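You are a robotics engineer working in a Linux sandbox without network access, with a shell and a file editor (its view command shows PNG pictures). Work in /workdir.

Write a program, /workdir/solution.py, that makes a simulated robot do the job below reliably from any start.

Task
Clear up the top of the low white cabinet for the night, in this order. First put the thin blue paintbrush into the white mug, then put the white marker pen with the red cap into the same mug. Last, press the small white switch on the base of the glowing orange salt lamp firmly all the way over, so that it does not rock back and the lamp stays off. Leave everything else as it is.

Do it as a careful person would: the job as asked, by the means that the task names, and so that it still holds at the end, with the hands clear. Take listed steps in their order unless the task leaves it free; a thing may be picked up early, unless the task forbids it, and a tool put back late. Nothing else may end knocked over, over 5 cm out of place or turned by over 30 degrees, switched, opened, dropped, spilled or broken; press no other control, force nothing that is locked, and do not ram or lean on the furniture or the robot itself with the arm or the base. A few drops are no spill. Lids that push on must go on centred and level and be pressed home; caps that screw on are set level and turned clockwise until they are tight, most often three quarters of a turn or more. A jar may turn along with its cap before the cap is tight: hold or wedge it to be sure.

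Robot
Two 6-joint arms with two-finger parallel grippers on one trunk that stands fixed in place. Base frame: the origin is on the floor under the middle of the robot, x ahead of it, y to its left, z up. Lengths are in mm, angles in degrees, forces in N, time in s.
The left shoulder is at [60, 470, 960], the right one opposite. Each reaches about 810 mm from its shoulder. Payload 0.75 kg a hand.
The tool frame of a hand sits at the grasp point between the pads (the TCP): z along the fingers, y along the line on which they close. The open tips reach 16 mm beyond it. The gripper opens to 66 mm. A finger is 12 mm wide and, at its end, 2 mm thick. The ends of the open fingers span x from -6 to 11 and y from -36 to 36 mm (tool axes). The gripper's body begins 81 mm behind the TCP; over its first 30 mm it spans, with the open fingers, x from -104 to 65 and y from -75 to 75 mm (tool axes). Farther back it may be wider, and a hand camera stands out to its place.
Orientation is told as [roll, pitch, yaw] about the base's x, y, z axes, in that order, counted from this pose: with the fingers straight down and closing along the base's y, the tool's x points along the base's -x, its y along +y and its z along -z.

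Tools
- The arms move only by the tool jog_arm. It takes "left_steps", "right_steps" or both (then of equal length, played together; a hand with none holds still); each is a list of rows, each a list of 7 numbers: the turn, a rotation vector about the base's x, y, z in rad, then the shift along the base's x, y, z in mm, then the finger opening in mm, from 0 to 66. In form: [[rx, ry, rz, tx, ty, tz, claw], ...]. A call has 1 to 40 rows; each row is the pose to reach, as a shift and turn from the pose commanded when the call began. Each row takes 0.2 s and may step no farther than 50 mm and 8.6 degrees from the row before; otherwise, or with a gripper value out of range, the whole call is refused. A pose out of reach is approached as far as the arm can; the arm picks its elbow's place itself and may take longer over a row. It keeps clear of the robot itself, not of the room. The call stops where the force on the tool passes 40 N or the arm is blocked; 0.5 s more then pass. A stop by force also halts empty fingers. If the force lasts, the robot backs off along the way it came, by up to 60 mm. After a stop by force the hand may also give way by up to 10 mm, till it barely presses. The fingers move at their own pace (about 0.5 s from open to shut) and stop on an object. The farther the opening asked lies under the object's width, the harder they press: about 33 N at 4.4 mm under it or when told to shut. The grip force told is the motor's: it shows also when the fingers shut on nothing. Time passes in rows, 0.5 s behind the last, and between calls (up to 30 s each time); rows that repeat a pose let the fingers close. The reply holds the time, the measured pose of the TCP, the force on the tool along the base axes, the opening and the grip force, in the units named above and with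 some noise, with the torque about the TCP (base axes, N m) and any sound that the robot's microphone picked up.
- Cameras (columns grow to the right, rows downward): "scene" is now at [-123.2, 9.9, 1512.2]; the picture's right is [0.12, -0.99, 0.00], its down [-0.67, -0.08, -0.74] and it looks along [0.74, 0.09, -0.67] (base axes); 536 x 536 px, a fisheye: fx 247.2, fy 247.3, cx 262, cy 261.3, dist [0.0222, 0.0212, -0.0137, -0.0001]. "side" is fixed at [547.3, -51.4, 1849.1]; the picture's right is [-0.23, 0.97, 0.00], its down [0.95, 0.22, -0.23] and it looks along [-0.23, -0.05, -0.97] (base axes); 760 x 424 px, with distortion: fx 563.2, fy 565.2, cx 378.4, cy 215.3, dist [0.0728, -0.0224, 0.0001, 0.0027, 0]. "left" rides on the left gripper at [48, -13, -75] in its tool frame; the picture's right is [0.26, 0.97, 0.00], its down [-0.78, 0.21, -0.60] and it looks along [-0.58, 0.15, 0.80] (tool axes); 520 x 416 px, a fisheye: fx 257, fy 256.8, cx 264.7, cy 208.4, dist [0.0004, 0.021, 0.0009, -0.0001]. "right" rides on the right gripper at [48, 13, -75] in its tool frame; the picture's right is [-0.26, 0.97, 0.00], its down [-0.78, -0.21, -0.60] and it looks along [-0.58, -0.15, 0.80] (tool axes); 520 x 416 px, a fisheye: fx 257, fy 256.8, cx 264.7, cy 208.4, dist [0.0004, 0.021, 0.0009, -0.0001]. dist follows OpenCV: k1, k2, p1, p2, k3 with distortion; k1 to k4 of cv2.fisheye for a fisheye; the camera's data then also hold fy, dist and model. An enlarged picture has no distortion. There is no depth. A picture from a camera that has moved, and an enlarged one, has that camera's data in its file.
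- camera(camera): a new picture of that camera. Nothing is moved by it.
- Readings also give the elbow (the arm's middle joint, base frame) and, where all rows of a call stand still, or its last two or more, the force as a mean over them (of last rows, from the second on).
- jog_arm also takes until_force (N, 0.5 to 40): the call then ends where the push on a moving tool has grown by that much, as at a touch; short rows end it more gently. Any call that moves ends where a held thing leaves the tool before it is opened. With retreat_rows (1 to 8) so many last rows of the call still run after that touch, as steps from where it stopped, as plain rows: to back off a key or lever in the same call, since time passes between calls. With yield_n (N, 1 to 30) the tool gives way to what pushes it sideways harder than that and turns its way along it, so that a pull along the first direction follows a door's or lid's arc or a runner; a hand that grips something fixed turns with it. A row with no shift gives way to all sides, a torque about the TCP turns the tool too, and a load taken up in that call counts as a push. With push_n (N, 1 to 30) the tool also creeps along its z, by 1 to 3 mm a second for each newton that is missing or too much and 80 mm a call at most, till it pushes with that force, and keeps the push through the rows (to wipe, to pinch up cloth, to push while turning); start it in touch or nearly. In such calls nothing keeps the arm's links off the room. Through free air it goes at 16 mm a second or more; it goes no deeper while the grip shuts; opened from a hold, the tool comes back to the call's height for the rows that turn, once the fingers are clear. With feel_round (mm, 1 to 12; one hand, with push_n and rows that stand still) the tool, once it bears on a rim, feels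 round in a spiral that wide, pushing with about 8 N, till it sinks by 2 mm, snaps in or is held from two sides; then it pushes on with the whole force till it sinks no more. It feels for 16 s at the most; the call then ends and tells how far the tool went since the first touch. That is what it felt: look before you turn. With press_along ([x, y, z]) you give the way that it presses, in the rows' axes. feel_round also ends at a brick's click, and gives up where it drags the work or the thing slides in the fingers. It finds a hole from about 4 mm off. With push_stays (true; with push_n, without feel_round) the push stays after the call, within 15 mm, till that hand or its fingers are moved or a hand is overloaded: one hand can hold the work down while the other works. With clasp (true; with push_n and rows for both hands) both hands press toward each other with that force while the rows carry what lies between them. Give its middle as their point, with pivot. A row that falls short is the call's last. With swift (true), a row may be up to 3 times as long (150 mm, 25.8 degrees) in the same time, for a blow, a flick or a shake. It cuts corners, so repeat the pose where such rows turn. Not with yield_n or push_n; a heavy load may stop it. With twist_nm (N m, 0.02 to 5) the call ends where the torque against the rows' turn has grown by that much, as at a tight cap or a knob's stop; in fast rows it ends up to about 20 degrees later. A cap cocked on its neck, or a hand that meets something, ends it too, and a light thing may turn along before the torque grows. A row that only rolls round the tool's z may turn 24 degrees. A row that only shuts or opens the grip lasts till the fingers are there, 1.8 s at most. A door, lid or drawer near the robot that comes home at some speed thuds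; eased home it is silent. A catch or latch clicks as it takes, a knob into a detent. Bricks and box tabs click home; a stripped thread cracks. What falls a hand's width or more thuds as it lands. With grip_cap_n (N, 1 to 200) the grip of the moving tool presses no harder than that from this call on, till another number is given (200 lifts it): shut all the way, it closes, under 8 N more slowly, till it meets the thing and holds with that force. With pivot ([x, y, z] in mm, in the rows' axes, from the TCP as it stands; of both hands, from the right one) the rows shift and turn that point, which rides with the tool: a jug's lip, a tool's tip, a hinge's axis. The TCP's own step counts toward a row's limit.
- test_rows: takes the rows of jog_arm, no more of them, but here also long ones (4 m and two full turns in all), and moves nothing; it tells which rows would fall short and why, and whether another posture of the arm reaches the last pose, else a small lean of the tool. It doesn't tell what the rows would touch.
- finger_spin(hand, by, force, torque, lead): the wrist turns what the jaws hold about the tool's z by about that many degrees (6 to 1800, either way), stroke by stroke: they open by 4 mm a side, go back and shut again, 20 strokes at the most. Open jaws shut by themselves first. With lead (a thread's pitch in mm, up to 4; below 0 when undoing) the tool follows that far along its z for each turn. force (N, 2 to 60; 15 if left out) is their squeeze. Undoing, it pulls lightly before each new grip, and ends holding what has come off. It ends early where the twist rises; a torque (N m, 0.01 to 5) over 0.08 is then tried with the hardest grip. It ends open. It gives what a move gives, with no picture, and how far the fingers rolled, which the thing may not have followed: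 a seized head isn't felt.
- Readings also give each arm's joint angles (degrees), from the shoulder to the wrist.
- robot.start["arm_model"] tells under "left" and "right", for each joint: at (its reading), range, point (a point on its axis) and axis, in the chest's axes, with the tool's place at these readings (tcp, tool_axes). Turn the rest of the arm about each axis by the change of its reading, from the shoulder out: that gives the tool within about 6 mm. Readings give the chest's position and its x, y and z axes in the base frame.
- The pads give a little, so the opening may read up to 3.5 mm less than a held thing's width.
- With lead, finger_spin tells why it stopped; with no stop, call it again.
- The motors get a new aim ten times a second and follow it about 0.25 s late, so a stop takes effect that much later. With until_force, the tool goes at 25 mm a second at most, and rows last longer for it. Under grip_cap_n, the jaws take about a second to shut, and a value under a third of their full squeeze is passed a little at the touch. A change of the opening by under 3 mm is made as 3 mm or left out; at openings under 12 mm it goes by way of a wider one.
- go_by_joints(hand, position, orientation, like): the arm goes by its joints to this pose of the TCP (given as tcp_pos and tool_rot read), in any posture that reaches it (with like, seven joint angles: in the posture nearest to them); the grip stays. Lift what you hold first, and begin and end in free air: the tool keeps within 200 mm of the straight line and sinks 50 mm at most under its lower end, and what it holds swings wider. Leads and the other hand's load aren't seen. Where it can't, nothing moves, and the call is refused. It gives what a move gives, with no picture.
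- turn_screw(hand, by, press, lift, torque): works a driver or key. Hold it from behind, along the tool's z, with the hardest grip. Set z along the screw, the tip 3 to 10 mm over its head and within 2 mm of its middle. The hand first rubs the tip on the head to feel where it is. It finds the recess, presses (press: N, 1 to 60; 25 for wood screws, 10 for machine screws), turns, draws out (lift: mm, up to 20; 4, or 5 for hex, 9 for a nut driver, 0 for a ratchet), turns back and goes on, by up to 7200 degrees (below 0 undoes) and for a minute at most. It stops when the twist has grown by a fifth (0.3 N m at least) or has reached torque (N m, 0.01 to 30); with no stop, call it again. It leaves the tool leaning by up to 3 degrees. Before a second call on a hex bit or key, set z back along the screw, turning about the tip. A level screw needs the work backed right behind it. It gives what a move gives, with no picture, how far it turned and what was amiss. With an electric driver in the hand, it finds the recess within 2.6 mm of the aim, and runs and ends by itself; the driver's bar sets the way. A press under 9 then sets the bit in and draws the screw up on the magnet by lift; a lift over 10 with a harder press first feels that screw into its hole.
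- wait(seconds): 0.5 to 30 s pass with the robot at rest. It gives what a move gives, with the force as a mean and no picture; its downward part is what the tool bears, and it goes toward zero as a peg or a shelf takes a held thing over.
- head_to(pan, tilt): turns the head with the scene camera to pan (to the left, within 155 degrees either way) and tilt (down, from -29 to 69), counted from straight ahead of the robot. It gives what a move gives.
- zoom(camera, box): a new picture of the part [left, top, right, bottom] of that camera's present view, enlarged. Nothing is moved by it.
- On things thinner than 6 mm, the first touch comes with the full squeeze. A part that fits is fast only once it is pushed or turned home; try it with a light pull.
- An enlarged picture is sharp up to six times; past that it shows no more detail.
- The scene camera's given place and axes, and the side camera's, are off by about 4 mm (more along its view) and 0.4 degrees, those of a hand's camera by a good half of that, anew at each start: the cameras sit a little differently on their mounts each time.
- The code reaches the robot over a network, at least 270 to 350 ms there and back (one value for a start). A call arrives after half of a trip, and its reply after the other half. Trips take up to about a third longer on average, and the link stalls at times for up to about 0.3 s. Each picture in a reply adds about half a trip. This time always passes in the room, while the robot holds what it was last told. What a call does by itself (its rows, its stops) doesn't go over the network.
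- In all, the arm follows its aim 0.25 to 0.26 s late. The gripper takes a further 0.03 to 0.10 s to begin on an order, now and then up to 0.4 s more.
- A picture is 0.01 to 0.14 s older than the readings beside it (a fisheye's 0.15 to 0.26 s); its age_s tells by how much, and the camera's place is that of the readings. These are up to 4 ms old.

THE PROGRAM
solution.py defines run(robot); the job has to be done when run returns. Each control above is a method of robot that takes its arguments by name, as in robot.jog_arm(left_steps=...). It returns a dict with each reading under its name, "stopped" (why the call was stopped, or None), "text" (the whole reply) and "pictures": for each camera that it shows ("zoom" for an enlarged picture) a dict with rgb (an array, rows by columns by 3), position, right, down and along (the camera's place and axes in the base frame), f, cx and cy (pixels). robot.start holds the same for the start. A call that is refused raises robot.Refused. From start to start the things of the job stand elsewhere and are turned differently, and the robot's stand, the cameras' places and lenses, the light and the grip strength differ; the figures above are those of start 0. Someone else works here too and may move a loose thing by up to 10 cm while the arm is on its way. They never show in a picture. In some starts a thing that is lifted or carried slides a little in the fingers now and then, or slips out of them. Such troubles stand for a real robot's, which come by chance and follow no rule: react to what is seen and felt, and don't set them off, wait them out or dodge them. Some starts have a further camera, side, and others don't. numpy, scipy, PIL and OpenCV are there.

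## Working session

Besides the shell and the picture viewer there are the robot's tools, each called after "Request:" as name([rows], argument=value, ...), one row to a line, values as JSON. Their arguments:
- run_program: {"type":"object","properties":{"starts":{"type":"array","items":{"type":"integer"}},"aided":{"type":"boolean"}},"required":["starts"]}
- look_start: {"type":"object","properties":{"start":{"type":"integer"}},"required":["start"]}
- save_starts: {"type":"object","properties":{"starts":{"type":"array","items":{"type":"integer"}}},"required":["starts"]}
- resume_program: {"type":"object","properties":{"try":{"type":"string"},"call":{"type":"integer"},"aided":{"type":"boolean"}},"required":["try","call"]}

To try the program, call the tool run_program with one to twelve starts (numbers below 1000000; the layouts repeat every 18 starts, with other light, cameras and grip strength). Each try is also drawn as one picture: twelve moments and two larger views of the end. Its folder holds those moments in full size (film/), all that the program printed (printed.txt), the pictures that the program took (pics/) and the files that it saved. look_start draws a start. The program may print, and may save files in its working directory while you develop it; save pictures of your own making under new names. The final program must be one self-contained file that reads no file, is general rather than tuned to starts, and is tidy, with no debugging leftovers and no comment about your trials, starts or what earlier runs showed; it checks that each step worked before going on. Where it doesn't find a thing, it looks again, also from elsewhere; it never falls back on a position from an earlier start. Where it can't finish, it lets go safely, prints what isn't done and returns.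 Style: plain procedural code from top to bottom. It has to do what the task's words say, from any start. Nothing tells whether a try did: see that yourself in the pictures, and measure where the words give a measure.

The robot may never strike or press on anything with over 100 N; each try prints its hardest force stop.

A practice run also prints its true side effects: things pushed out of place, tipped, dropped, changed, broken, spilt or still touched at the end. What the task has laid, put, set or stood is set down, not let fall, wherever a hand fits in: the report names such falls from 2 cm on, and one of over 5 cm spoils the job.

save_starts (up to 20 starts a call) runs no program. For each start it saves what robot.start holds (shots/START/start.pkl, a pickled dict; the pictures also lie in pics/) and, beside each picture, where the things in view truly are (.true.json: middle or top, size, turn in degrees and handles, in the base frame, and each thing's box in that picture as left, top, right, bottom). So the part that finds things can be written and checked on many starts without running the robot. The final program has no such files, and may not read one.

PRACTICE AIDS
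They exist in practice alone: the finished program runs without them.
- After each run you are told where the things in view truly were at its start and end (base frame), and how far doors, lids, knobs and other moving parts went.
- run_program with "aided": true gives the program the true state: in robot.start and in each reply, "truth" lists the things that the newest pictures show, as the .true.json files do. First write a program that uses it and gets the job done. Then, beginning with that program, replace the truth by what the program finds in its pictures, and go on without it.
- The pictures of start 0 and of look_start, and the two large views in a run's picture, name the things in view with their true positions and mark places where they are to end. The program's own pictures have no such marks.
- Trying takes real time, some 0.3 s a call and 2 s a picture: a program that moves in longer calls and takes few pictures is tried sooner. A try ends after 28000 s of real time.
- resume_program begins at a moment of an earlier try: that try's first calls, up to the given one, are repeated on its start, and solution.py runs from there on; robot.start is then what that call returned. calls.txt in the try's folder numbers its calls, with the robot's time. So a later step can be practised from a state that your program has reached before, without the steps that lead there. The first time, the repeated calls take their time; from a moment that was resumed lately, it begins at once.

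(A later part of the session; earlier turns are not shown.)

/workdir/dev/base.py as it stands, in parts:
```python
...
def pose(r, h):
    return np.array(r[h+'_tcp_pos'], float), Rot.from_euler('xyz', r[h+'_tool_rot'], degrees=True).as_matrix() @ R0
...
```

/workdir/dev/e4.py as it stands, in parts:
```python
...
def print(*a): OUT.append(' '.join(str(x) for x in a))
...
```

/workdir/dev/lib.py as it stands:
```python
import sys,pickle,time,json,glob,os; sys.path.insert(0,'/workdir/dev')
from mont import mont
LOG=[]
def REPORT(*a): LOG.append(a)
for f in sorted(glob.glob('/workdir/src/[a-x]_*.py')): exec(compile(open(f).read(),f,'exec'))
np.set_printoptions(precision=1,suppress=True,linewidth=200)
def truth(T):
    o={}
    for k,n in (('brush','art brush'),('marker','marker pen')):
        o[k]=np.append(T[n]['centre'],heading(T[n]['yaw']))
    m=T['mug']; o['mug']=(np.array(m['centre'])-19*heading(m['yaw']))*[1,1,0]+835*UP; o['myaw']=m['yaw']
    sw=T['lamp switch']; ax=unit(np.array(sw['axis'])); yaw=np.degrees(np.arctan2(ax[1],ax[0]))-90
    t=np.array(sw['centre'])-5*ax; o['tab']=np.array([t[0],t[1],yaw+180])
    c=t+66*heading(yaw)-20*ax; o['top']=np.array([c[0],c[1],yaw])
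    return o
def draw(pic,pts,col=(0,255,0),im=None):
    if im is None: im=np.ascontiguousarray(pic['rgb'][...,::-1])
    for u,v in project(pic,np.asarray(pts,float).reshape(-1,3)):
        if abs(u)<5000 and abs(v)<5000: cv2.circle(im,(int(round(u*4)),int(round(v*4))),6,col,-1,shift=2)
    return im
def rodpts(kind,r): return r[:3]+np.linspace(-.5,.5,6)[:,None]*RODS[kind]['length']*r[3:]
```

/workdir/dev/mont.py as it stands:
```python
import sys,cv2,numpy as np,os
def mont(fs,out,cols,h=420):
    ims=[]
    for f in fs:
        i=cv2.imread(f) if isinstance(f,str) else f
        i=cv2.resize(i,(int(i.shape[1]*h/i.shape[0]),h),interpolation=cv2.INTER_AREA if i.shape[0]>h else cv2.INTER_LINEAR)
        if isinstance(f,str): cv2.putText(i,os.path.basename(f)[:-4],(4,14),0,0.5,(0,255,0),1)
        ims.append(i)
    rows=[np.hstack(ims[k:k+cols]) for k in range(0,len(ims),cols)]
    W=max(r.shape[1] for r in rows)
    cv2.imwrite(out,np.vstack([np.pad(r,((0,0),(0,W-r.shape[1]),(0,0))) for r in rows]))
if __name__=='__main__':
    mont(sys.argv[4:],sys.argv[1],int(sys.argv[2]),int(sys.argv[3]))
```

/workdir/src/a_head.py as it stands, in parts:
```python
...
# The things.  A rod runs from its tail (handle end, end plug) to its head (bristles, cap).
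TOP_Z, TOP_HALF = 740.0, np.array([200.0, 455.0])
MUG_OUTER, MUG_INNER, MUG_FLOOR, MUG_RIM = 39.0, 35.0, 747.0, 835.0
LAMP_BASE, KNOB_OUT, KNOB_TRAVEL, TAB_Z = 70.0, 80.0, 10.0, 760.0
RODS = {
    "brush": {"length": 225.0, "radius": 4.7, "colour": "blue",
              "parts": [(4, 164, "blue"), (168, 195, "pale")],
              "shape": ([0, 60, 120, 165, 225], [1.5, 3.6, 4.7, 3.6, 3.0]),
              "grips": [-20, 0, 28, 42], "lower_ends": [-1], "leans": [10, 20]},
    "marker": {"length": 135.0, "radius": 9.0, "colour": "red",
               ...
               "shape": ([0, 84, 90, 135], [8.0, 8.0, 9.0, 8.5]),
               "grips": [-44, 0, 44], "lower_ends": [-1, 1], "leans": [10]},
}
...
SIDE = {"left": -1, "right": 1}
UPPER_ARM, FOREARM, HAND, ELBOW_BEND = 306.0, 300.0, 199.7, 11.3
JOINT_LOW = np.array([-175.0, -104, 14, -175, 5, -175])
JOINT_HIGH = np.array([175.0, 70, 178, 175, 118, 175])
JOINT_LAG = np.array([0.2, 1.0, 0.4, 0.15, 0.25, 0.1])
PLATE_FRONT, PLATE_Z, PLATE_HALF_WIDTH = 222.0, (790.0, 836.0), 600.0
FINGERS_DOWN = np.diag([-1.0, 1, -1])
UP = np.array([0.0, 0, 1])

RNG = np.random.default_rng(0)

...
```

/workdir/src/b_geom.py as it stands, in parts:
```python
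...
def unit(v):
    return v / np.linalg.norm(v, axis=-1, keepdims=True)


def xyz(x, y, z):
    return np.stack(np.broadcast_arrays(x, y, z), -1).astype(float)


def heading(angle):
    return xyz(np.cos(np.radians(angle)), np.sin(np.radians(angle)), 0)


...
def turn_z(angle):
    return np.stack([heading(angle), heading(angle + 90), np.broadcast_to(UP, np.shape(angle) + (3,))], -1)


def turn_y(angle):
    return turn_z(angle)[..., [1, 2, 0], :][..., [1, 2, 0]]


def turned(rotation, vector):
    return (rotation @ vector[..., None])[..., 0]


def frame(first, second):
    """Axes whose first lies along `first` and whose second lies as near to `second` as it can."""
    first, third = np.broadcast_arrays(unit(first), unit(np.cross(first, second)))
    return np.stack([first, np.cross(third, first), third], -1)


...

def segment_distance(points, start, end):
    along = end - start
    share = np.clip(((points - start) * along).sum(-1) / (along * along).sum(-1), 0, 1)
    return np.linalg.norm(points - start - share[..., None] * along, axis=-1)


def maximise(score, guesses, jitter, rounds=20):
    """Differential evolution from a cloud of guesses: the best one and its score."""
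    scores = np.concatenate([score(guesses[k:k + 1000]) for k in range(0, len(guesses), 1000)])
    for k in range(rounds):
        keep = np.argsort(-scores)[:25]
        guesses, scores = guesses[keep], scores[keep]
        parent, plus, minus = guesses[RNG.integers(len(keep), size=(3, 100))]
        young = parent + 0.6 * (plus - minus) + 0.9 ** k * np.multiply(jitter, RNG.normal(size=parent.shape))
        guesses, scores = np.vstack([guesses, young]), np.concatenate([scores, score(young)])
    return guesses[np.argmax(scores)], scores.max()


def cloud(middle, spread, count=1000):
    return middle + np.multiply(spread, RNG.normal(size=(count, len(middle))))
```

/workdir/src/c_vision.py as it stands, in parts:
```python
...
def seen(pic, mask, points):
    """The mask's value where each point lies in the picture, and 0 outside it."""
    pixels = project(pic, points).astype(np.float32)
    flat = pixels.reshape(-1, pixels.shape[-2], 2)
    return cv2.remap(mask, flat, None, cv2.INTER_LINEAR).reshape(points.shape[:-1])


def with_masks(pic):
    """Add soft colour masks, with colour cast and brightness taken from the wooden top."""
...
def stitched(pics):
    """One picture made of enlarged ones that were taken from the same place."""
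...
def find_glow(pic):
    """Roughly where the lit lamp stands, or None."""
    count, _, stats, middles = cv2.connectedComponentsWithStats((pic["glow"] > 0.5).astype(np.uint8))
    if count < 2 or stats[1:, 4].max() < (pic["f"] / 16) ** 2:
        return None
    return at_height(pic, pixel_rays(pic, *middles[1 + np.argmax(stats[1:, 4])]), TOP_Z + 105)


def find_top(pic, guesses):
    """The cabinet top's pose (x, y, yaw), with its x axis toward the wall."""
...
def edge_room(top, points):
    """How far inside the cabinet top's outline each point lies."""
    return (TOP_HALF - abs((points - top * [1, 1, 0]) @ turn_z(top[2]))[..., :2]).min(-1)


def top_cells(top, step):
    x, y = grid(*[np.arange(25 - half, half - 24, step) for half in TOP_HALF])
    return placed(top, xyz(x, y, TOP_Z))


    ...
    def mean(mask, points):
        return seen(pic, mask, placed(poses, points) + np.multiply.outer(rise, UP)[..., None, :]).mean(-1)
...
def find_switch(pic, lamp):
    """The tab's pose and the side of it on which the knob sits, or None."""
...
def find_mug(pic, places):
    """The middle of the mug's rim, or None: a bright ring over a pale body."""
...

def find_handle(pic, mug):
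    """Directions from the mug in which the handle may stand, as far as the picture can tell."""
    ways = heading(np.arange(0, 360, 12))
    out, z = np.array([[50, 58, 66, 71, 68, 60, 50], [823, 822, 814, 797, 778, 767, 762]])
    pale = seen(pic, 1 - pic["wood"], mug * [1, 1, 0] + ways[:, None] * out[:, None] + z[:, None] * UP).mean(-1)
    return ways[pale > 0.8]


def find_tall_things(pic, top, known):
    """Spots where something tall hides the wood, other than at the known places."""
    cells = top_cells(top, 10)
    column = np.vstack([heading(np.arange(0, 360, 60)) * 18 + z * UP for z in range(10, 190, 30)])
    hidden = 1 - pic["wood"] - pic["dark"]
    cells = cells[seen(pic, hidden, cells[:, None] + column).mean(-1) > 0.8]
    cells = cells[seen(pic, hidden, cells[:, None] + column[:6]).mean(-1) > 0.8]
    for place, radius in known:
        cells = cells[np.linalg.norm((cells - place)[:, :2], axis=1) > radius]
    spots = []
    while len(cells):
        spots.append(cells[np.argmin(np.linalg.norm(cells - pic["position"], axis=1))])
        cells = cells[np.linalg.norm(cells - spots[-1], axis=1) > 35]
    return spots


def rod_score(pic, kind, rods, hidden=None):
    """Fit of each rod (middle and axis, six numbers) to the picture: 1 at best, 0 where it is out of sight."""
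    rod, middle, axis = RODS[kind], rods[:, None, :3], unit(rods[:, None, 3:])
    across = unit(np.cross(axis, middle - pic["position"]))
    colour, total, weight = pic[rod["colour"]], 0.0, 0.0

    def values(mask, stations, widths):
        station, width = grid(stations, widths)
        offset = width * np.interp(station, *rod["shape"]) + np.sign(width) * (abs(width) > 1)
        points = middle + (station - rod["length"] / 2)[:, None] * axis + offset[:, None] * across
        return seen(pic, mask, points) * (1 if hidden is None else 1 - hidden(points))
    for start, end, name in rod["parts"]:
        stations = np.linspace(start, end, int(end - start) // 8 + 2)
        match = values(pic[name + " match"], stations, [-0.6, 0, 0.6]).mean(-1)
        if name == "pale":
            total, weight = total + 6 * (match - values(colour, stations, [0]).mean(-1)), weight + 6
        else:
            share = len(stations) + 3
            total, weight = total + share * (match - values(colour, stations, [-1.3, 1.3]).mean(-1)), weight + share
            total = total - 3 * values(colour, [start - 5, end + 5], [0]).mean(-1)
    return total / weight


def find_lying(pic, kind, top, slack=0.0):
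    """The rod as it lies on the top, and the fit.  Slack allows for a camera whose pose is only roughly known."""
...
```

```bash
cd /workdir; python3 - <<'E'
s=open('src/a_head.py').read()
s=s.replace('''              "grips": [-20, 0, 28, 42], "lower_ends": [-1], "leans": [10, 20]},''','''              "opening": 26.0, "lean": 22.0, "grip_from_top": 76.0, "lower_ends": [-1]},''')
s=s.replace('''               "grips": [-44, 0, 44], "lower_ends": [-1, 1], "leans": [10]},''','''               "opening": 38.0, "lean": 8.0, "grip_from_top": 22.0, "lower_ends": [-1, 1]},''')
s=s.replace('JOINT_LOW = np.array([-175.0, -104, 14, -175, 5, -175])','JOINT_LOW = np.array([-175.0, -104, 18, -175, 5, -175])')
s=s.replace('PLATE_FRONT, PLATE_Z, PLATE_HALF_WIDTH = 222.0, (790.0, 836.0), 600.0','PLATE_MIDDLE, PLATE_HALF = np.array([-35.0, 0, 813]), np.array([205.0, 600, 20])')
s=s.replace('TOP_Z, TOP_HALF = 740.0, np.array([200.0, 455.0])','TOP_Z, TOP_HALF = 740.0, np.array([200.0, 455.0])\nSILL_X, SIDE_WALL_Y = 165.0, -640.0')
open('src/a_head.py','w').write(s)
s=open('src/b_geom.py').read()
a=s.index('def segment_distance'); b=s.index('def maximise')
s=s[:a]+'''def segment_distances(points, starts, ends):
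    """The distance of every point from every segment."""
    flat = (points.reshape(-1, 3) - starts[0]).astype(np.float32)
    along, starts = (ends - starts).astype(np.float32), (starts - starts[0]).astype(np.float32)
    reach, length = flat @ along.T - (starts * along).sum(1), (along ** 2).sum(1)
    share = np.clip(reach / length, 0, 1)
    square = (flat ** 2).sum(1)[:, None] - 2 * flat @ starts.T + (starts ** 2).sum(1) + share * (share * length - 2 * reach)
    return np.sqrt(np.maximum(square, 0)).reshape(points.shape[:-1] + (-1,))


def angle_between(first, second):
    return np.degrees(np.arccos(np.clip(first @ second, -1, 1)))


'''+s[b:]
open('src/b_geom.py','w').write(s)
E
cat > src/d_arm.py <<'E'
# ---------------------------------------------------------------- the arms' geometry

def shoulder(hand):
    return xyz(60, -470 * SIDE[hand], 960)


def forward(hand, joints):
    """The TCP, the tool's axes and the elbow at these joint angles."""
    swing, lean, bend, twist, pitch, roll = np.moveaxis(joints, -1, 0)
    base = turn_z(SIDE[hand] * swing)
    elbow = shoulder(hand) + UPPER_ARM * (base @ turn_y(lean + ELBOW_BEND))[..., 2]
    forearm = base @ turn_y(lean + bend)
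    axes = forearm @ turn_z(SIDE[hand] * twist) @ turn_y(pitch) @ turn_z(SIDE[hand] * roll)
    return elbow + FOREARM * forearm[..., 2] + HAND * axes[..., 2], axes, elbow


def inverse(hand, place, axes):
    """The joint angles for a tool pose.  Out of reach, the elbow's angle lies beyond its limit."""
    x, y, z = np.moveaxis(place - HAND * axes[..., 2] - shoulder(hand), -1, 0)
    span = np.sqrt(x * x + y * y + z * z)
    lean = np.degrees(np.arctan2(np.hypot(x, y), z)
                      - np.arccos(np.clip((UPPER_ARM ** 2 + span ** 2 - FOREARM ** 2) / (2 * UPPER_ARM * span), -1, 1)))
    bend = np.degrees(np.arccos(np.clip((span ** 2 - UPPER_ARM ** 2 - FOREARM ** 2) / (2 * UPPER_ARM * FOREARM), -1, 1)))
    swing = np.degrees(np.arctan2(y, x))
    wrist = np.swapaxes(turn_z(swing) @ turn_y(lean + bend), -1, -2) @ axes
    twist, pitch, roll = np.degrees([np.arctan2(wrist[..., 1, 2], wrist[..., 0, 2]), np.arccos(np.clip(wrist[..., 2, 2], -1, 1)),
                                     np.arctan2(wrist[..., 2, 1], -wrist[..., 2, 0])])
    bend = bend + ELBOW_BEND - np.maximum(span - UPPER_ARM - FOREARM, 0) / 2
    return np.stack([SIDE[hand] * swing, lean - ELBOW_BEND, bend, SIDE[hand] * twist, pitch, SIDE[hand] * roll], -1)


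def hand_balls(hand, opening):
    """Balls (x, y, z, radius) in the tool frame that cover the hand.  The first six are the finger ends."""
    fingers = [(x, side * (opening / 2 + y), z, radius)
               for x, y, z, radius in [(0, 1, 11, 5), (1, 3, -3, 9), (0, 6, -22, 15), (-13, 9, -46, 15), (13, 9, -46, 15), (0, 10, -68, 22)]
               for side in (-1, 1)]
    rail = [(-4, y, -92, 25) for y in (-58, -20, 20, 58)]
    cameras = [(-83, 0, -112, 30), (-45, 0, -120, 22), (58, 16 * SIDE[hand], -85, 14)]
    return np.array(fingers + rail + cameras + [(0, 0, z, 40) for z in (-130, -165, -200)])


def rod_points(kind, rods, count):
    return rods[..., None, :3] + np.linspace(-0.5, 0.5, count)[:, None] * RODS[kind]["length"] * rods[..., None, 3:]


def carried(hold, place, axes):
    """Where the rod is, given its pose in the tool frame (the hold) and the tool's pose."""
    return np.concatenate([place + turned(axes, hold[..., :3]), turned(axes, hold[..., 3:])], -1)


def tool_pose(hold, rod, toward):
    """The tool pose that puts the held rod there, with the fingers pointing as nearly `toward` as they can."""
    axes = frame(rod[..., 3:], toward) @ np.swapaxes(frame(hold[..., 3:], UP), -1, -2)
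    return rod[..., :3] - turned(axes, hold[..., :3]), axes


def hold_of(kind, station, tilt, flip):
    """The hold on a lying rod, taken `station` from its middle with the finger tips on the top."""
    cos, sin = np.cos(np.radians(tilt)), np.sin(np.radians(tilt))
    axis = xyz(flip * cos, 0, sin)
    between_pads = xyz(0, 0, TIP_Z + (TIP_HALF_WIDTH * abs(sin) - RODS[kind]["radius"]) / cos)
    return np.concatenate([between_pads - np.asarray(station)[..., None] * axis, axis], -1)


def lying_pose(hold, rod, bank):
    """The tool pose on a lying rod, with the hand banked about the rod by that angle."""
    return tool_pose(hold, rod, np.tan(np.radians(bank))[..., None] * np.cross(UP, rod[..., 3:]) - UP)


E
cat > src/e_plan.py <<'E'
# ---------------------------------------------------------------- planning

def obstacles(world, apart_from=None):
    """Capsules (start, end, radius) round everything that stands or lies on the top."""
    def posts(spots, low, high, radius):
        return [(xyz(x, y, low), xyz(x, y, high), radius) for x, y in np.reshape(spots, (-1, 3))[:, :2]]
    capsules = posts(lamp_middle(world["tab"]), TOP_Z, LAMP_TOP - LAMP_BASE, LAMP_BASE)
    capsules += posts(world["tall"], TOP_Z, TALL_TOP, 25)
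    capsules += posts(world["mug"] + 36 * heading(np.arange(0, 360, 30)), TOP_Z, MUG_RIM - 3, 3)
    capsules += posts(world["handle"], TOP_Z, MUG_RIM - 22, 12)
    if apart_from != "switch":
        capsules += posts(world["tab"], TOP_Z, TAB_Z - 8, 17)
    for kind, rod in world["rods"].items():
        if kind != apart_from:
            capsules.append((*rod_points(kind, rod, 2), RODS[kind]["radius"]))
    return [np.array(column) for column in zip(*capsules)]


def room_round(world, things, points):
    """How far each point is from the things, the walls and the robot's base plate."""
    starts, ends, radii = things
    local = (points - world["top"] * [1, 1, 0]) @ turn_z(world["top"][2])
    return np.minimum.reduce([(segment_distances(points, starts, ends) - radii).min(-1),
                              SILL_X - local[..., 0], local[..., 1] - SIDE_WALL_Y,
                              (abs(points - PLATE_MIDDLE) - PLATE_HALF).max(-1)])


def risk(margin):
    """A cost that is 1 where a margin is used up and fades as it grows to the error expected (margin 1)."""
    return np.exp(-3 * np.maximum(margin, 0)) - 3 * np.minimum(margin, 0)


def joints_risk(world, things, hand, joints, opening, load=None, watched=None):
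    """The risk of a posture: joint limits, what the hand and its load (kind, hold) come near, a blocked view."""
    place, axes, elbow = forward(hand, joints)
    balls = hand_balls(hand, opening)
    wrist = place - HAND * axes[..., 2]
    points = np.concatenate([place[..., None, :] + balls[:, :3] @ np.swapaxes(axes, -1, -2),
                             wrist[..., None, :] + np.array([[0.2], [0.5]]) * (elbow - wrist)[..., None, :]], -2)
    radii = np.append(balls[:, 3], [35, 35])
    error = 8 + 0.08 * np.minimum(np.linalg.norm(points - place[..., None, :], axis=-1), 200)
    total = (risk(np.minimum(joints - JOINT_LOW, JOINT_HIGH - joints).min(-1) / 14)
             + risk(((room_round(world, things, points) - radii) / error).min(-1) * 0.7)
             + risk(((points[..., 2] - TOP_Z - radii) / error)[..., 6:].min(-1)))
    if watched is not None:
        total = total + risk((segment_distances(points, world["eye"][None], watched[None])[..., 0] - radii).min(-1) / 25)
    if load is not None:
        kind, hold = load
        points = rod_points(kind, carried(hold, place, axes), 9)
        total = total + risk((room_round(world, things, points).min(-1) - RODS[kind]["radius"]) / 15)
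    return total


def line_risk(world, things, hand, places, axes, opening, load=None, watched=None):
    """The worst risk on the way through these places, which the tool passes without turning."""
    joints = inverse(hand, np.array(places), axes)
    flipping = np.maximum(abs(np.diff(joints, axis=0)).max((0, -1)) - 50, 0) / 30
    return joints_risk(world, things, hand, joints, opening, load, watched).max(0) + flipping


def lying_risk(world, things, hand, kind, hold, rod, bank):
    place, axes = lying_pose(hold, rod, bank)
    return line_risk(world, things, hand, [place, place + HOVER * UP], axes, RODS[kind]["opening"])


def mug_poses(world, kind, hold, end, way):
    """The tool's places over the mug and down in it, and its axes.

    A way holds the fingers' heading, the rod's lean along and across that, and its offset from the mug's axis.
    """
    facing, lean, side_lean, x, y = np.moveaxis(way, -1, 0)
    slope = np.tan(np.radians(lean))[..., None] * heading(facing) + np.tan(np.radians(side_lean))[..., None] * heading(facing + 90)
    above = world["mug"] + xyz(x, y, MUG_GAP)
    foot = world["mug"] + xyz(x, y, MUG_FLOOR - MUG_RIM) - slope * (MUG_RIM - MUG_FLOOR) / 2
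    rising = unit(slope + UP)
    rod = np.concatenate([foot + rising * RODS[kind]["length"] / 2, -end * rising], -1)
    place, axes = tool_pose(hold, rod, heading(facing))
    return place + above - foot, place, axes


def mug_risk(world, things, hand, kind, hold, end, way):
    over, inside, axes = mug_poses(world, kind, hold, end, way)
    places = [over, 0.7 * over + 0.3 * inside, 0.35 * over + 0.65 * inside, inside]
    return (line_risk(world, things, hand, places, axes, 2 * RODS[kind]["radius"], (kind, hold))
            + line_risk(world, things, hand, [inside, inside + retreat(axes)], axes, RODS[kind]["opening"]) / 2
            + joints_risk(world, things, hand, inverse(hand, over, axes), 10, watched=world["mug"] + MUG_GAP * UP) / 2
            + 0.1 * (((way[..., 1] - RODS[kind]["lean"]) / 12) ** 2 + (way[..., 2] / 15) ** 2))


def retreat(axes):
    return 25 * UP - 50 * axes[..., 2]


def grip_risk(tilt, bank):
    """A slanted hand holds a lying rod less surely."""
    return 0.1 * ((tilt / 32) ** 4 + (bank / 8) ** 2)


def way_guesses(world, hand, kind, count):
    x, y, _ = world["mug"] - shoulder(hand)
    return cloud([np.degrees(np.arctan2(y, x)), RODS[kind]["lean"], 0, 0, 0], [70, 6, 4, 8, 8], count)


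def top_station(kind, end):
    return -end * (RODS[kind]["length"] / 2 - RODS[kind]["grip_from_top"])


def plan_direct(world, kind, hand, end, flip):
    """The best way for one hand to pick the rod up and stand it in the mug on the given end."""
    things = obstacles(world, kind)

    def score(p):
        tilt, bank = np.clip(p[:, 0], -60, 60), p[:, 1]
        hold = hold_of(kind, top_station(kind, end), tilt, flip)
        return -(grip_risk(tilt, bank) + lying_risk(world, things, hand, kind, hold, world["rods"][kind], bank)
                 + mug_risk(world, things, hand, kind, hold, end, p[:, 2:]))
    guesses = np.hstack([cloud([20 * end, 0], [18, 5], 400), way_guesses(world, hand, kind, 400)])
    p, value = maximise(score, guesses, [3, 1, 6, 2, 2, 2, 2], 15)
    return {"hand": hand, "hold": hold_of(kind, top_station(kind, end), p[0], flip), "bank": p[1], "end": end,
            "risk": 0.03 * (end > 0) - value}


def lying_at(kind, spots):
    return np.concatenate([xyz(spots[..., 0], spots[..., 1], TOP_Z + RODS[kind]["radius"]), heading(spots[..., 2])], -1)


def spot_risk(world, things, kind, rod):
    """How unsafe a place is for a rod to lie: near an edge, a thing or anything else that hides the wood."""
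    points = rod_points(kind, rod, 9)
    strip = points[..., None, :] + np.array([[-18], [0], [18]]) * np.cross(UP, rod[..., None, None, 3:])
    strip = strip.reshape(*rod.shape[:-1], -1, 3)
    vacated = segment_distances(strip, *rod_points(kind, world["rods"][kind], 2)[:, None])[..., 0] < 25
    covered = np.where(vacated, 0, 1 - seen(world["view"], world["view"]["wood"], strip))
    return (risk(edge_room(world["top"], points).min(-1) / 60) + risk(room_round(world, things, points).min(-1) / 50)
            + 3 * covered.mean(-1))


def plan_relay(world, kind, hand, flip, taker, end, taker_flip):
    """The best way for one hand to lay the rod where the taker can pick it up for the mug."""
    things = obstacles(world, kind)
    half = RODS[kind]["length"] / 2

    def score(p):
        station, tilt, bank, lay_bank, taker_tilt, taker_bank = np.clip(p[:, :6], -60, 60).T
        laid = lying_at(kind, p[:, 6:9])
        hold, taker_hold = hold_of(kind, station, tilt, flip), hold_of(kind, top_station(kind, end), taker_tilt, taker_flip)
        return -(grip_risk(tilt, bank) + grip_risk(0, lay_bank) / 2 + grip_risk(taker_tilt, taker_bank) + 0.2 * (station / half) ** 2
                 + lying_risk(world, things, hand, kind, hold, world["rods"][kind], bank)
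                 + lying_risk(world, things, hand, kind, hold, laid, lay_bank) + spot_risk(world, things, kind, laid)
                 + lying_risk(world, things, taker, kind, taker_hold, laid, taker_bank)
                 + mug_risk(world, things, taker, kind, taker_hold, end, p[:, 9:]))
    cells = top_cells(world["top"], 20)
    spots = xyz(*cells[RNG.integers(len(cells), size=6000), :2].T, RNG.uniform(0, 360, 6000))
    laid = lying_at(kind, spots)
    remoteness = np.maximum(*(np.linalg.norm(laid[:, :3] - shoulder(h), axis=1) for h in (hand, taker)))
    spots = spots[np.argsort(spot_risk(world, things, kind, laid) + np.maximum(remoteness - 600, 0) / 100)[:300]]
    guesses = np.hstack([cloud([0, 0, 0, 0, 20 * end, 0], [15, 20, 3, 3, 12, 3], 900), np.tile(spots, (3, 1)),
                         way_guesses(world, taker, kind, 900)])
    p, value = maximise(score, guesses, [6, 5, 2, 2, 5, 2, 10, 15, 8, 10, 2, 2, 2, 2], 35)
    return {"hand": hand, "hold": hold_of(kind, p[0], p[1], flip), "bank": p[2], "laid": lying_at(kind, p[6:9]), "lay bank": p[3],
            "risk": RELAY_RISK - value, "p": p}


def plan_pick(world, kind):
    """The least risky plan for a lying rod: straight to the mug, or by way of a better place on the top."""
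    def distance(hand, place):
        return np.linalg.norm(place[:3] - shoulder(hand))
    taker = min(SIDE, key=lambda hand: distance(hand, world["mug"]))
    ends = RODS[kind]["lower_ends"]
    plans = [plan_direct(world, kind, taker, end, flip) for end in ends for flip in (-1, 1)]
    if min(plan["risk"] for plan in plans) > 2 * RELAY_RISK:
        plans += [plan_relay(world, kind, hand, flip, taker, ends[0], taker_flip)
                  for hand in SIDE if distance(hand, world["rods"][kind]) < 760 for flip in (-1, 1) for taker_flip in (-1, 1)]
    return min(plans, key=lambda plan: plan["risk"]), plans


E
python3 - <<'E'
s=open('/workdir/src/a_head.py').read()
s=s.replace('LAMP_BASE, KNOB_OUT, KNOB_TRAVEL, TAB_Z = 70.0, 80.0, 10.0, 760.0','LAMP_BASE, LAMP_TOP, TALL_TOP = 70.0, 945.0, 990.0\nKNOB_OUT, KNOB_TRAVEL, TAB_Z = 80.0, 10.0, 760.0')
s=s.replace('FINGERS_DOWN =','TIP_Z, TIP_HALF_WIDTH = 16.0, 6.0\nFINGERS_DOWN =')
s=s.replace('RNG = np','# The work.\nHOVER, MUG_GAP, RELAY_RISK = 60.0, 25.0, 0.3\nRNG = np')
open('/workdir/src/a_head.py','w').write(s)
s=open('/workdir/src/c_vision.py').read()
a=s.index('def find_handle'); b=s.index('def rod_score')
s=s[:a]+'''def find_handle(pic, mug):
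    """Spots round the mug where its handle may be, as far as the picture can tell."""
    ways = heading(np.arange(0, 360, 20))
    out, z = np.array([[50, 58, 66, 71, 68, 60, 50], [823, 822, 814, 797, 778, 767, 762]])
    hidden = seen(pic, 1 - pic["wood"], mug * [1, 1, 0] + ways[:, None] * out[:, None] + z[:, None] * UP).mean(-1)
    return mug + 62 * ways[hidden > 0.75]


def lamp_middle(tab):
    return tab * [1, 1, 0] - KNOB_OUT * heading(tab[2])


def find_tall_things(pic, top, mug, tab):
    """Spots where something tall, other than the mug and the lamp, may stand and hide the wood."""
    cells = top_cells(top, 10)
    column = np.vstack([heading(np.arange(0, 360, 60)) * 18 + z * UP for z in range(10, 190, 30)])
    hidden = np.clip(1 - pic["wood"] - pic["dark"] - pic["glow"] - pic["brown"], 0, 1)
    cells = cells[seen(pic, hidden, cells[:, None] + column).mean(-1) > 0.8]
    cells = cells[seen(pic, hidden, cells[:, None] + column[:6]).mean(-1) > 0.8]
    for place, radius in ((mug, 75), (lamp_middle(tab), 100)):
        cells = cells[np.linalg.norm((cells - place)[:, :2], axis=1) > radius]
    spots = []
    while len(cells):
        spots.append(cells[np.argmin(np.linalg.norm(cells - pic["position"], axis=1))])
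        cells = cells[np.linalg.norm(cells - spots[-1], axis=1) > 35]
    return np.reshape(spots, (-1, 3))


'''+s[b:]
open('/workdir/src/c_vision.py','w').write(s)
E
cat > dev/t3.py <<'E'
# build worlds offline from the survey pictures
exec(open('/workdir/dev/lib.py').read())
ims=[];W=[]
for s in range(18):
    T,pics=pickle.load(open(f'data/survey{s}.pkl','rb')); tr=truth(T)
    raw=with_masks(pics[0]); lamp=find_glow(raw)
    g=cloud(lamp*[1,1,0],[80,150,0],4000); g[:,2]=RNG.uniform(-90,90,len(g)); top0=find_top(raw,g)
    pic=with_masks(stitched(pics[1:4])); top=find_top(pic,cloud(top0,[8,8,1],200))
    tab,side=find_switch(pic,find_glow(pic)); mug=find_mug(pic,top_cells(top,3))
    w=dict(top=top,tab=tab,side=side,mug=mug,handle=find_handle(pic,mug),tall=find_tall_things(pic,top,mug,tab),view=pic,eye=pic['position'],rods={k:find_lying(pic,k,top)[0] for k in RODS})
    W.append(w); print(s,len(w['tall']),len(w['handle']),(tab-tr['tab'])[:2])
    im=draw(pic,w['handle']-38*UP,(255,0,255))
    for t in w['tall']: draw(pic,t+25*heading(np.arange(0,360,30)),(0,0,255),im)
    ims.append(im)
pickle.dump(W,open('data/worlds.pkl','wb'))
mont([ims[i] for i in (0,1,2,5,8,9,13,15,14)],'v/a.png',3,300)
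E
time python3 dev/t3.py
```

```text
0 11 6 [-7.5  3.7]
1 13 4 [-1.   4.1]
2 12 6 [15.9  0.2]
3 11 1 [-3.6 -5.5]
4 11 1 [-5.4  0. ]
5 11 10 [ 1.8 -0.6]
6 13 5 [4.5 0.3]
7 14 2 [5.5 5.7]
8 11 4 [-6.6 -3.2]
9 10 12 [-3.8  0.6]
10 11 1 [ 1.1 -2.2]
11 12 9 [3.4 4.6]
12 10 1 [3.5 5.1]
13 16 8 [-1.2 -2.3]
14 12 3 [2.6 3.9]
15 14 7 [14.6  2.9]
16 14 6 [ 3.6 -3.4]
17 13 5 [ 0.1 -2.4]
real	0m14.879s
user	0m13.383s
sys	0m2.038s
```

View /workdir/v/a.png

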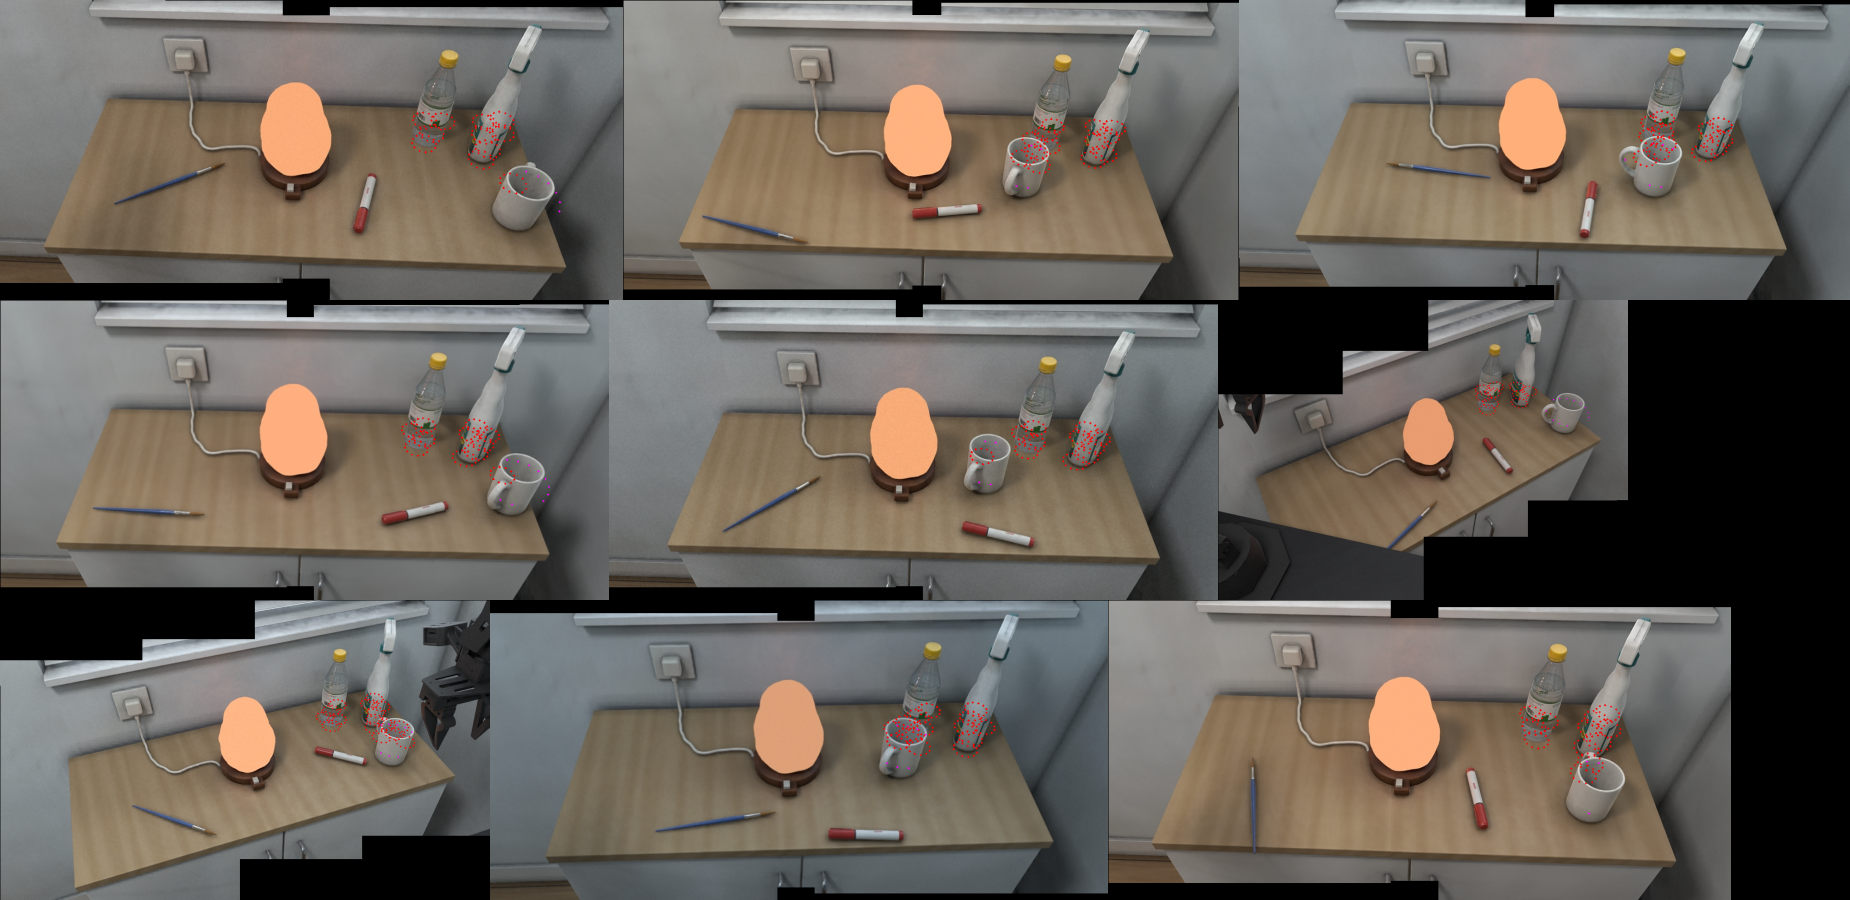

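```bash
cd /workdir; python3 - <<'E'
s=open('/workdir/src/c_vision.py').read()
s=s.replace('''    column = np.vstack([heading(np.arange(0, 360, 60)) * 18 + z * UP for z in range(10, 190, 30)])
''','')
s=s.replace('''    cells = cells[seen(pic, hidden, cells[:, None] + column).mean(-1) > 0.8]
    cells = cells[seen(pic, hidden, cells[:, None] + column[:6]).mean(-1) > 0.8]
    for place, radius in ((mug, 75), (lamp_middle(tab), 100)):
        cells = cells[np.linalg.norm((cells - place)[:, :2], axis=1) > radius]
''','''    column = heading(np.arange(0, 360, 60)) * 18 + np.arange(10, 170, 25)[:, None, None] * UP
    cells = cells[seen(pic, hidden, cells[:, None, None] + column).mean(-1).min(-1) > 0.6]
    for place in (mug, lamp_middle(tab)):
        cells = cells[np.linalg.norm((cells - place)[:, :2], axis=1) > 105]
''')
open('/workdir/src/c_vision.py','w').write(s)
E
python3 dev/t3.py | tr '\n' ';'
cat > dev/t4.py <<'E'
exec(open('/workdir/dev/lib.py').read())
W=pickle.load(open('data/worlds.pkl','rb'))
def tilt(h): return round(np.degrees(np.arcsin(h[5])))
for s in map(int,sys.argv[1:]):
    w=W[s]
    for kind in RODS:
        t=time.time(); best,plans=plan_pick(w,kind)
        print(s,kind,'%.0fs'%(time.time()-t),' '.join('%.2f'%p['risk'] for p in plans),'|',best['hand'],'tilt',tilt(best['hold']),'flip',np.sign(best['hold'][3]),'bank %.0f'%best['bank'],best.get('end'),best.get('p'))
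        if kind=='brush':
            d=heading(np.degrees(np.arctan2(*(w['mug']-shoulder('right'))[1::-1]))); foot=w['mug']-31*d+(747-835)*UP; ax=unit(w['mug']+31*d-foot)
            w['rods']['brush']=np.append(foot+112*ax,ax)
E
export OMP_NUM_THREADS=1 OPENBLAS_NUM_THREADS=1; (python3 dev/t4.py 0 1 2 3 4 5 6 7 8 > /tmp/a & python3 dev/t4.py 9 10 11 12 13 14 15 16 17 > /tmp/b; wait); echo; cat /tmp/a /tmp/b
```

```text
0 16 6 [-7.5  3.7];1 13 4 [-1.   4.1];2 13 6 [15.9  0.2];3 12 1 [-3.6 -5.5];4 14 1 [-5.4  0. ];5 13 10 [ 1.8 -0.6];6 14 5 [4.5 0.3];7 14 2 [5.5 5.7];8 15 4 [-6.6 -3.2];9 14 12 [-3.8  0.6];10 18 1 [ 1.1 -2.2];11 15 9 [3.4 4.6];12 14 1 [3.5 5.1];13 15 8 [-1.2 -2.3];14 14 3 [2.6 3.9];15 13 7 [14.6  2.9];16 15 6 [ 3.6 -3.4];17 16 5 [ 0.1 -2.4];
0 brush 4s 14.03 13.86 0.59 0.59 0.59 0.59 | left tilt 4 flip 1.0 bank -0 None [-14.6   4.3  -0.4   0.4 -20.6   2.4 368.3  87.7 269.5  46.   17.8   0.    1.2   0.7]
0 marker 1s 0.47 0.42 0.33 0.92 | right tilt 8 flip -1.0 bank -9 1 None
1 brush 4s 12.52 12.51 0.79 0.82 0.79 0.87 | left tilt 19 flip 1.0 bank -0 None [-32.5  19.   -0.2   1.4 -18.2   2.2 463.5  11.6 269.7 -11.9  17.1   0.4   1.1   0.3]
1 marker 8s 0.81 2.08 0.86 1.05 2.12 1.82 1.71 1.96 1.13 1.14 1.37 1.44 | right tilt 19 flip -1.0 bank -15 -1 None
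2 brush 4s 22.95 23.90 1.56 1.52 1.56 1.51 | left tilt -3 flip 1.0 bank -12 None [  0.9  -3.3 -12.    7.6 -31.8   6.8 484.3  80.7 269.7  -3.5  16.4  -0.    1.2  -2.1]
2 marker 1s 1.37 0.84 0.48 0.48 | right tilt 24 flip 1.0 bank 2 1 None
3 brush 7s 1.75 1.64 0.51 0.50 0.50 0.49 0.84 0.78 0.85 0.88 | left tilt 7 flip 1.0 bank 0 None [ -1.7   7.4   0.4  -0.4 -17.    2.3 334.7  99.4 270.   75.3  17.6  -0.5   0.2   1.2]
3 marker 1s 0.50 0.50 0.51 0.59 | right tilt -12 flip 1.0 bank -3 -1 None
4 brush 4s 19.37 19.88 0.66 0.67 0.66 0.68 | left tilt 11 flip 1.0 bank 0 None [ -5.1  11.    0.2   1.  -24.7   3.5 423.6  79.6 270.2  76.4  18.   -0.6   0.4   1.1]
4 marker 1s 0.43 0.40 1.00 0.94 | right tilt -18 flip 1.0 bank -1 -1 None
5 brush 5s 13.86 13.87 0.67 0.66 0.66 0.66 | left tilt 20 flip 1.0 bank 0 None [-33.5  20.    0.2   3.5 -22.6   3.4 484.   20.2 270.2 -41.5  18.4  -1.4   0.9  -0.8]
5 marker 1s 0.51 0.52 0.70 1.01 | right tilt -18 flip -1.0 bank -5 -1 None
6 brush 5s 16.41 16.27 0.51 0.51 0.51 0.51 | left tilt 0 flip -1.0 bank -1 None [  1.5  -0.2  -0.6   0.7 -18.6   2.7 340.5 103.7 270.  -77.5  19.5   0.4   0.7  -1.5]
6 marker 1s 0.77 0.45 0.95 1.48 | right tilt -10 flip 1.0 bank -0 -1 None
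7 brush 5s 8.84 8.85 0.59 0.58 0.56 0.57 | left tilt 13 flip 1.0 bank -0 None [-10.3  13.2  -0.4   1.  -20.8   2.8 387.   57.7 269.6 -46.7  17.9   0.3   1.4  -0.5]
7 marker 1s 0.63 0.46 0.46 0.47 | right tilt 24 flip -1.0 bank -1 1 None
8 brush 4s 21.40 20.53 0.78 0.77 0.80 0.80 | left tilt 15 flip -1.0 bank -0 None [-13.1  14.7  -0.4   1.7 -27.7   4.3 468.6  62.1 269.7  10.2  17.1   1.2   1.    0.6]
8 marker 1s 0.31 0.33 0.44 0.44 | right tilt -9 flip -1.0 bank -9 -1 None
9 brush 8s 1.96 1.90 1.13 1.16 1.44 1.42 3.79 3.23 5.52 3.11 | left tilt -14 flip -1.0 bank -2 None [-21.  -14.1  -2.4   4.8 -16.6  10.2 364.9  79.4 314.9   4.1  11.   -4.7  -0.6   1.3]
9 marker 8s 8.77 11.86 0.62 0.79 3.47 3.66 4.70 2.85 2.20 1.94 2.17 2.18 | right tilt 25 flip -1.0 bank -2 1 None
10 brush 4s 13.76 15.45 0.63 0.64 0.53 0.53 | left tilt 1 flip 1.0 bank 0 None [-11.7   1.1   0.1   0.2 -20.8   1.8 341.4 115.6 269.6 -15.7  18.1  -0.    1.   -0.8]
10 marker 1s 0.49 0.46 0.96 0.76 | right tilt -15 flip 1.0 bank -4 -1 None
11 brush 4s 26.46 26.50 1.04 1.04 0.97 0.97 | left tilt 7 flip 1.0 bank -0 None [-18.9   7.2  -0.1   2.4 -25.2   3.2 463.7  56.9 269.5 -46.8  17.7   0.2   0.8  -1. ]
11 marker 1s 0.46 0.42 0.85 0.87 | right tilt -19 flip 1.0 bank 1 -1 None
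12 brush 8s 6.15 3.58 0.56 0.54 0.54 0.53 5.45 5.65 5.73 6.01 | left tilt 1 flip 1.0 bank -0 None [  2.9   0.7  -0.1   1.2 -18.9   2.1 340.8 105.9 269.6  75.5  17.3  -0.1  -0.2   1.2]
12 marker 1s 1.06 1.11 0.42 0.13 | right tilt 24 flip 1.0 bank -1 1 None
13 brush 1s 0.28 0.08 | right tilt -18 flip 1.0 bank -0 -1 None
13 marker 1s 0.52 0.51 1.01 0.75 | right tilt -17 flip 1.0 bank -4 -1 None
14 brush 4s 21.62 19.18 0.58 0.61 0.58 0.59 | left tilt 9 flip 1.0 bank -0 None [-15.8   8.9  -0.2   0.8 -19.6   2.  381.8  60.4 270.1 -30.7  17.3  -0.9   1.8   1.1]
14 marker 1s 0.41 0.39 0.94 0.94 | right tilt -16 flip 1.0 bank -0 -1 None
15 brush 9s 0.92 0.91 0.71 0.71 0.72 0.72 1.30 1.38 1.32 1.26 | left tilt 15 flip -1.0 bank 1 None [  0.1  14.8   0.6   0.7 -25.2   4.7 444.1  75.8 269.9 -15.2  17.2  -0.3   1.2  -0.2]
15 marker 1s 0.50 0.49 0.48 0.52 | right tilt 19 flip -1.0 bank -0 1 None
16 brush 4s 14.67 15.18 0.67 0.67 0.66 0.68 | left tilt 18 flip 1.0 bank 0 None [-40.3  17.5   0.3   2.8 -23.3   2.6 480.9   9.6 269.7 -43.5  17.3  -0.2   1.   -0.6]
16 marker 1s 0.49 0.41 1.04 0.81 | right tilt -20 flip 1.0 bank 1 -1 None
17 brush 8s 0.95 0.95 0.65 0.70 0.71 0.73 1.20 1.27 1.22 0.89 | left tilt -24 flip -1.0 bank -0 None [ 20.  -24.3  -0.4  -1.4  -2.4   0.5 374.2 -94.4  89.9 -64.5  17.5   1.4   3.2   0.3]
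17 marker 1s 1.71 1.71 0.45 0.49 | right tilt 18 flip -1.0 bank 1 1 None
```

```bash
cd /workdir; cat >> dev/lib.py <<'E'
_risk=risk; _maximise=maximise; TERMS=[]
def explain(on=True):
    """after each maximise, re-evaluate the best with the risk terms recorded"""
    global maximise
    def m(score,g,j,rounds=20):
        global risk
        p,v=_maximise(score,g,j,rounds); out=[]
        def r(margin):
            x=_risk(margin); f=sys._getframe(1); names=[]
            line=f.f_lineno
            while f.f_code.co_name!='score': names.append(f.f_code.co_name[:-5]); f=f.f_back
            if np.max(x)>0.08: out.append('%s:%d=%.2f'%(names[-1],line,np.max(x)))
            return x
        risk=r; score(p[None]); risk=_risk
        TERMS.append((-v,p,out)); return p,v
    maximise=m if on else _maximise
E
cat > dev/t4.py <<'E'
exec(open('/workdir/dev/lib.py').read())
W=pickle.load(open('data/worlds.pkl','rb')); explain()
def tilt(h): return round(np.degrees(np.arcsin(h[5])))
for s in map(int,sys.argv[1:]):
    w=W[s]
    for kind in RODS:
        TERMS.clear(); best,plans=plan_pick(w,kind); i=[k for k,p in enumerate(plans) if p is best][0]
        print(s,kind,'%.2f'%best['risk'],best['hand'],'flip',np.sign(best['hold'][3]),best.get('end'),np.round(TERMS[i][1]).astype(int).tolist(),*TERMS[i][2])
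        if kind=='brush':
            d=heading(TERMS[i][1][-5]); foot=w['mug']-31*d+(747-835)*UP; ax=unit(w['mug']+31*d-foot)
            w['rods']['brush']=np.append(foot+112*ax,ax)
E
export OMP_NUM_THREADS=1 OPENBLAS_NUM_THREADS=1; (python3 dev/t4.py 0 1 2 3 5 > /tmp/a & python3 dev/t4.py 9 11 15 16 17 > /tmp/b; wait); echo; cat /tmp/a /tmp/b; grep -n "risk(" src/e_plan.py | sed -n 1,12p | cut -c1-110
```

```text
0 brush 0.59 left flip 1.0 None [-15, 4, 0, 0, -21, 2, 368, 88, 270, 46, 18, 0, 1, 1] spot:134=0.12
0 marker 0.42 right flip 1.0 -1 [-20, 0, 37, 2, 1, 14, -13] mug:50=0.33
1 brush 0.79 left flip 1.0 None [-32, 19, 0, 1, -18, 2, 464, 12, 270, -12, 17, 0, 1, 0] spot:134=0.20 spot:134=0.10
1 marker 0.49 right flip 1.0 1 [-2, -11, 75, 7, 0, -90, -45] lying:42=0.15 lying:43=0.10
2 brush 1.52 left flip 1.0 None [1, -2, -12, 8, -31, 8, 488, 77, 269, 49, 18, 0, 0, 1] lying:42=0.17 lying:42=0.08 spot:134=0.17 lying:42=0.18
2 marker 0.32 right flip -1.0 -1 [22, 4, 67, 14, -5, -93, -45] lying:42=0.13
3 brush 0.50 left flip -1.0 None [-1, -1, 1, 0, -19, 2, 335, 108, 270, 79, 17, -1, 1, 1]
3 marker 0.46 right flip -1.0 -1 [-16, 0, 97, 5, -1, 19, -2] mug:50=0.36
5 brush 0.66 left flip 1.0 None [-28, 20, 0, 3, -24, 3, 483, 23, 270, 46, 18, 0, 1, 1] spot:134=0.09
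5 marker 0.45 right flip 1.0 -1 [-16, -2, 34, 1, 0, -14, 13] mug:50=0.34
9 brush 1.13 left flip -1.0 None [-21, -14, -2, 5, -17, 10, 365, 79, 315, 4, 11, -5, -1, 1] spot:134=0.21 lying:42=0.16
9 marker 0.61 right flip -1.0 1 [27, 0, 39, 1, -1, -3, 19] mug:50=0.35
11 brush 0.96 left flip 1.0 None [-1, 11, 0, 3, -27, 4, 464, 60, 269, -69, 17, -2, 0, -1] spot:134=0.25 spot:134=0.14 lying:42=0.08
11 marker 0.44 right flip -1.0 -1 [-21, 1, -65, 7, 0, -17, -9] mug:50=0.38
15 brush 0.71 left flip 1.0 None [-15, 12, 0, 0, -25, 5, 444, 78, 270, -16, 17, 1, 1, 1] spot:134=0.11 lying:42=0.08
15 marker 0.44 right flip 1.0 -1 [-13, -1, 38, 2, 0, -4, -19] mug:50=0.34
16 brush 0.67 left flip -1.0 None [-26, 20, 0, 3, -22, 3, 480, 10, 270, -40, 17, 0, 1, 0] spot:134=0.11
16 marker 0.03 right flip -1.0 -1 [-17, 0, -26, 8, 0, 102, 75]
17 brush 0.64 left flip 1.0 None [36, -23, -1, -3, -2, -2, 378, -94, 90, 39, 15, 1, -3, 4] spot:134=0.10
17 marker 0.46 right flip -1.0 1 [24, -1, 37, 2, 0, -13, 14] mug:50=0.35
28:def risk(margin):
33:def joints_risk(world, things, hand, joints, opening, load=None, watched=None):
42:    total = (risk(np.minimum(joints - JOINT_LOW, JOINT_HIGH - joints).min(-1) / 14)
43:             + risk(((room_round(world, things, points) - radii) / error).min(-1) * 0.7)
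44:             + risk(((points[..., 2] - TOP_Z - radii) / error)[..., 6:].min(-1)))
46:        total = total + risk((segment_distances(points, world["eye"][None], watched[None])[..., 0] - radii)
50:        total = total + risk((room_round(world, things, points).min(-1) - RODS[kind]["radius"]) / 15)
54:def line_risk(world, things, hand, places, axes, opening, load=None, watched=None):
58:    return joints_risk(world, things, hand, joints, opening, load, watched).max(0) + flipping
61:def lying_risk(world, things, hand, kind, hold, rod, bank):
63:    return line_risk(world, things, hand, [place, place + HOVER * UP], axes, RODS[kind]["opening"])
81:def mug_risk(world, things, hand, kind, hold, end, way):
```

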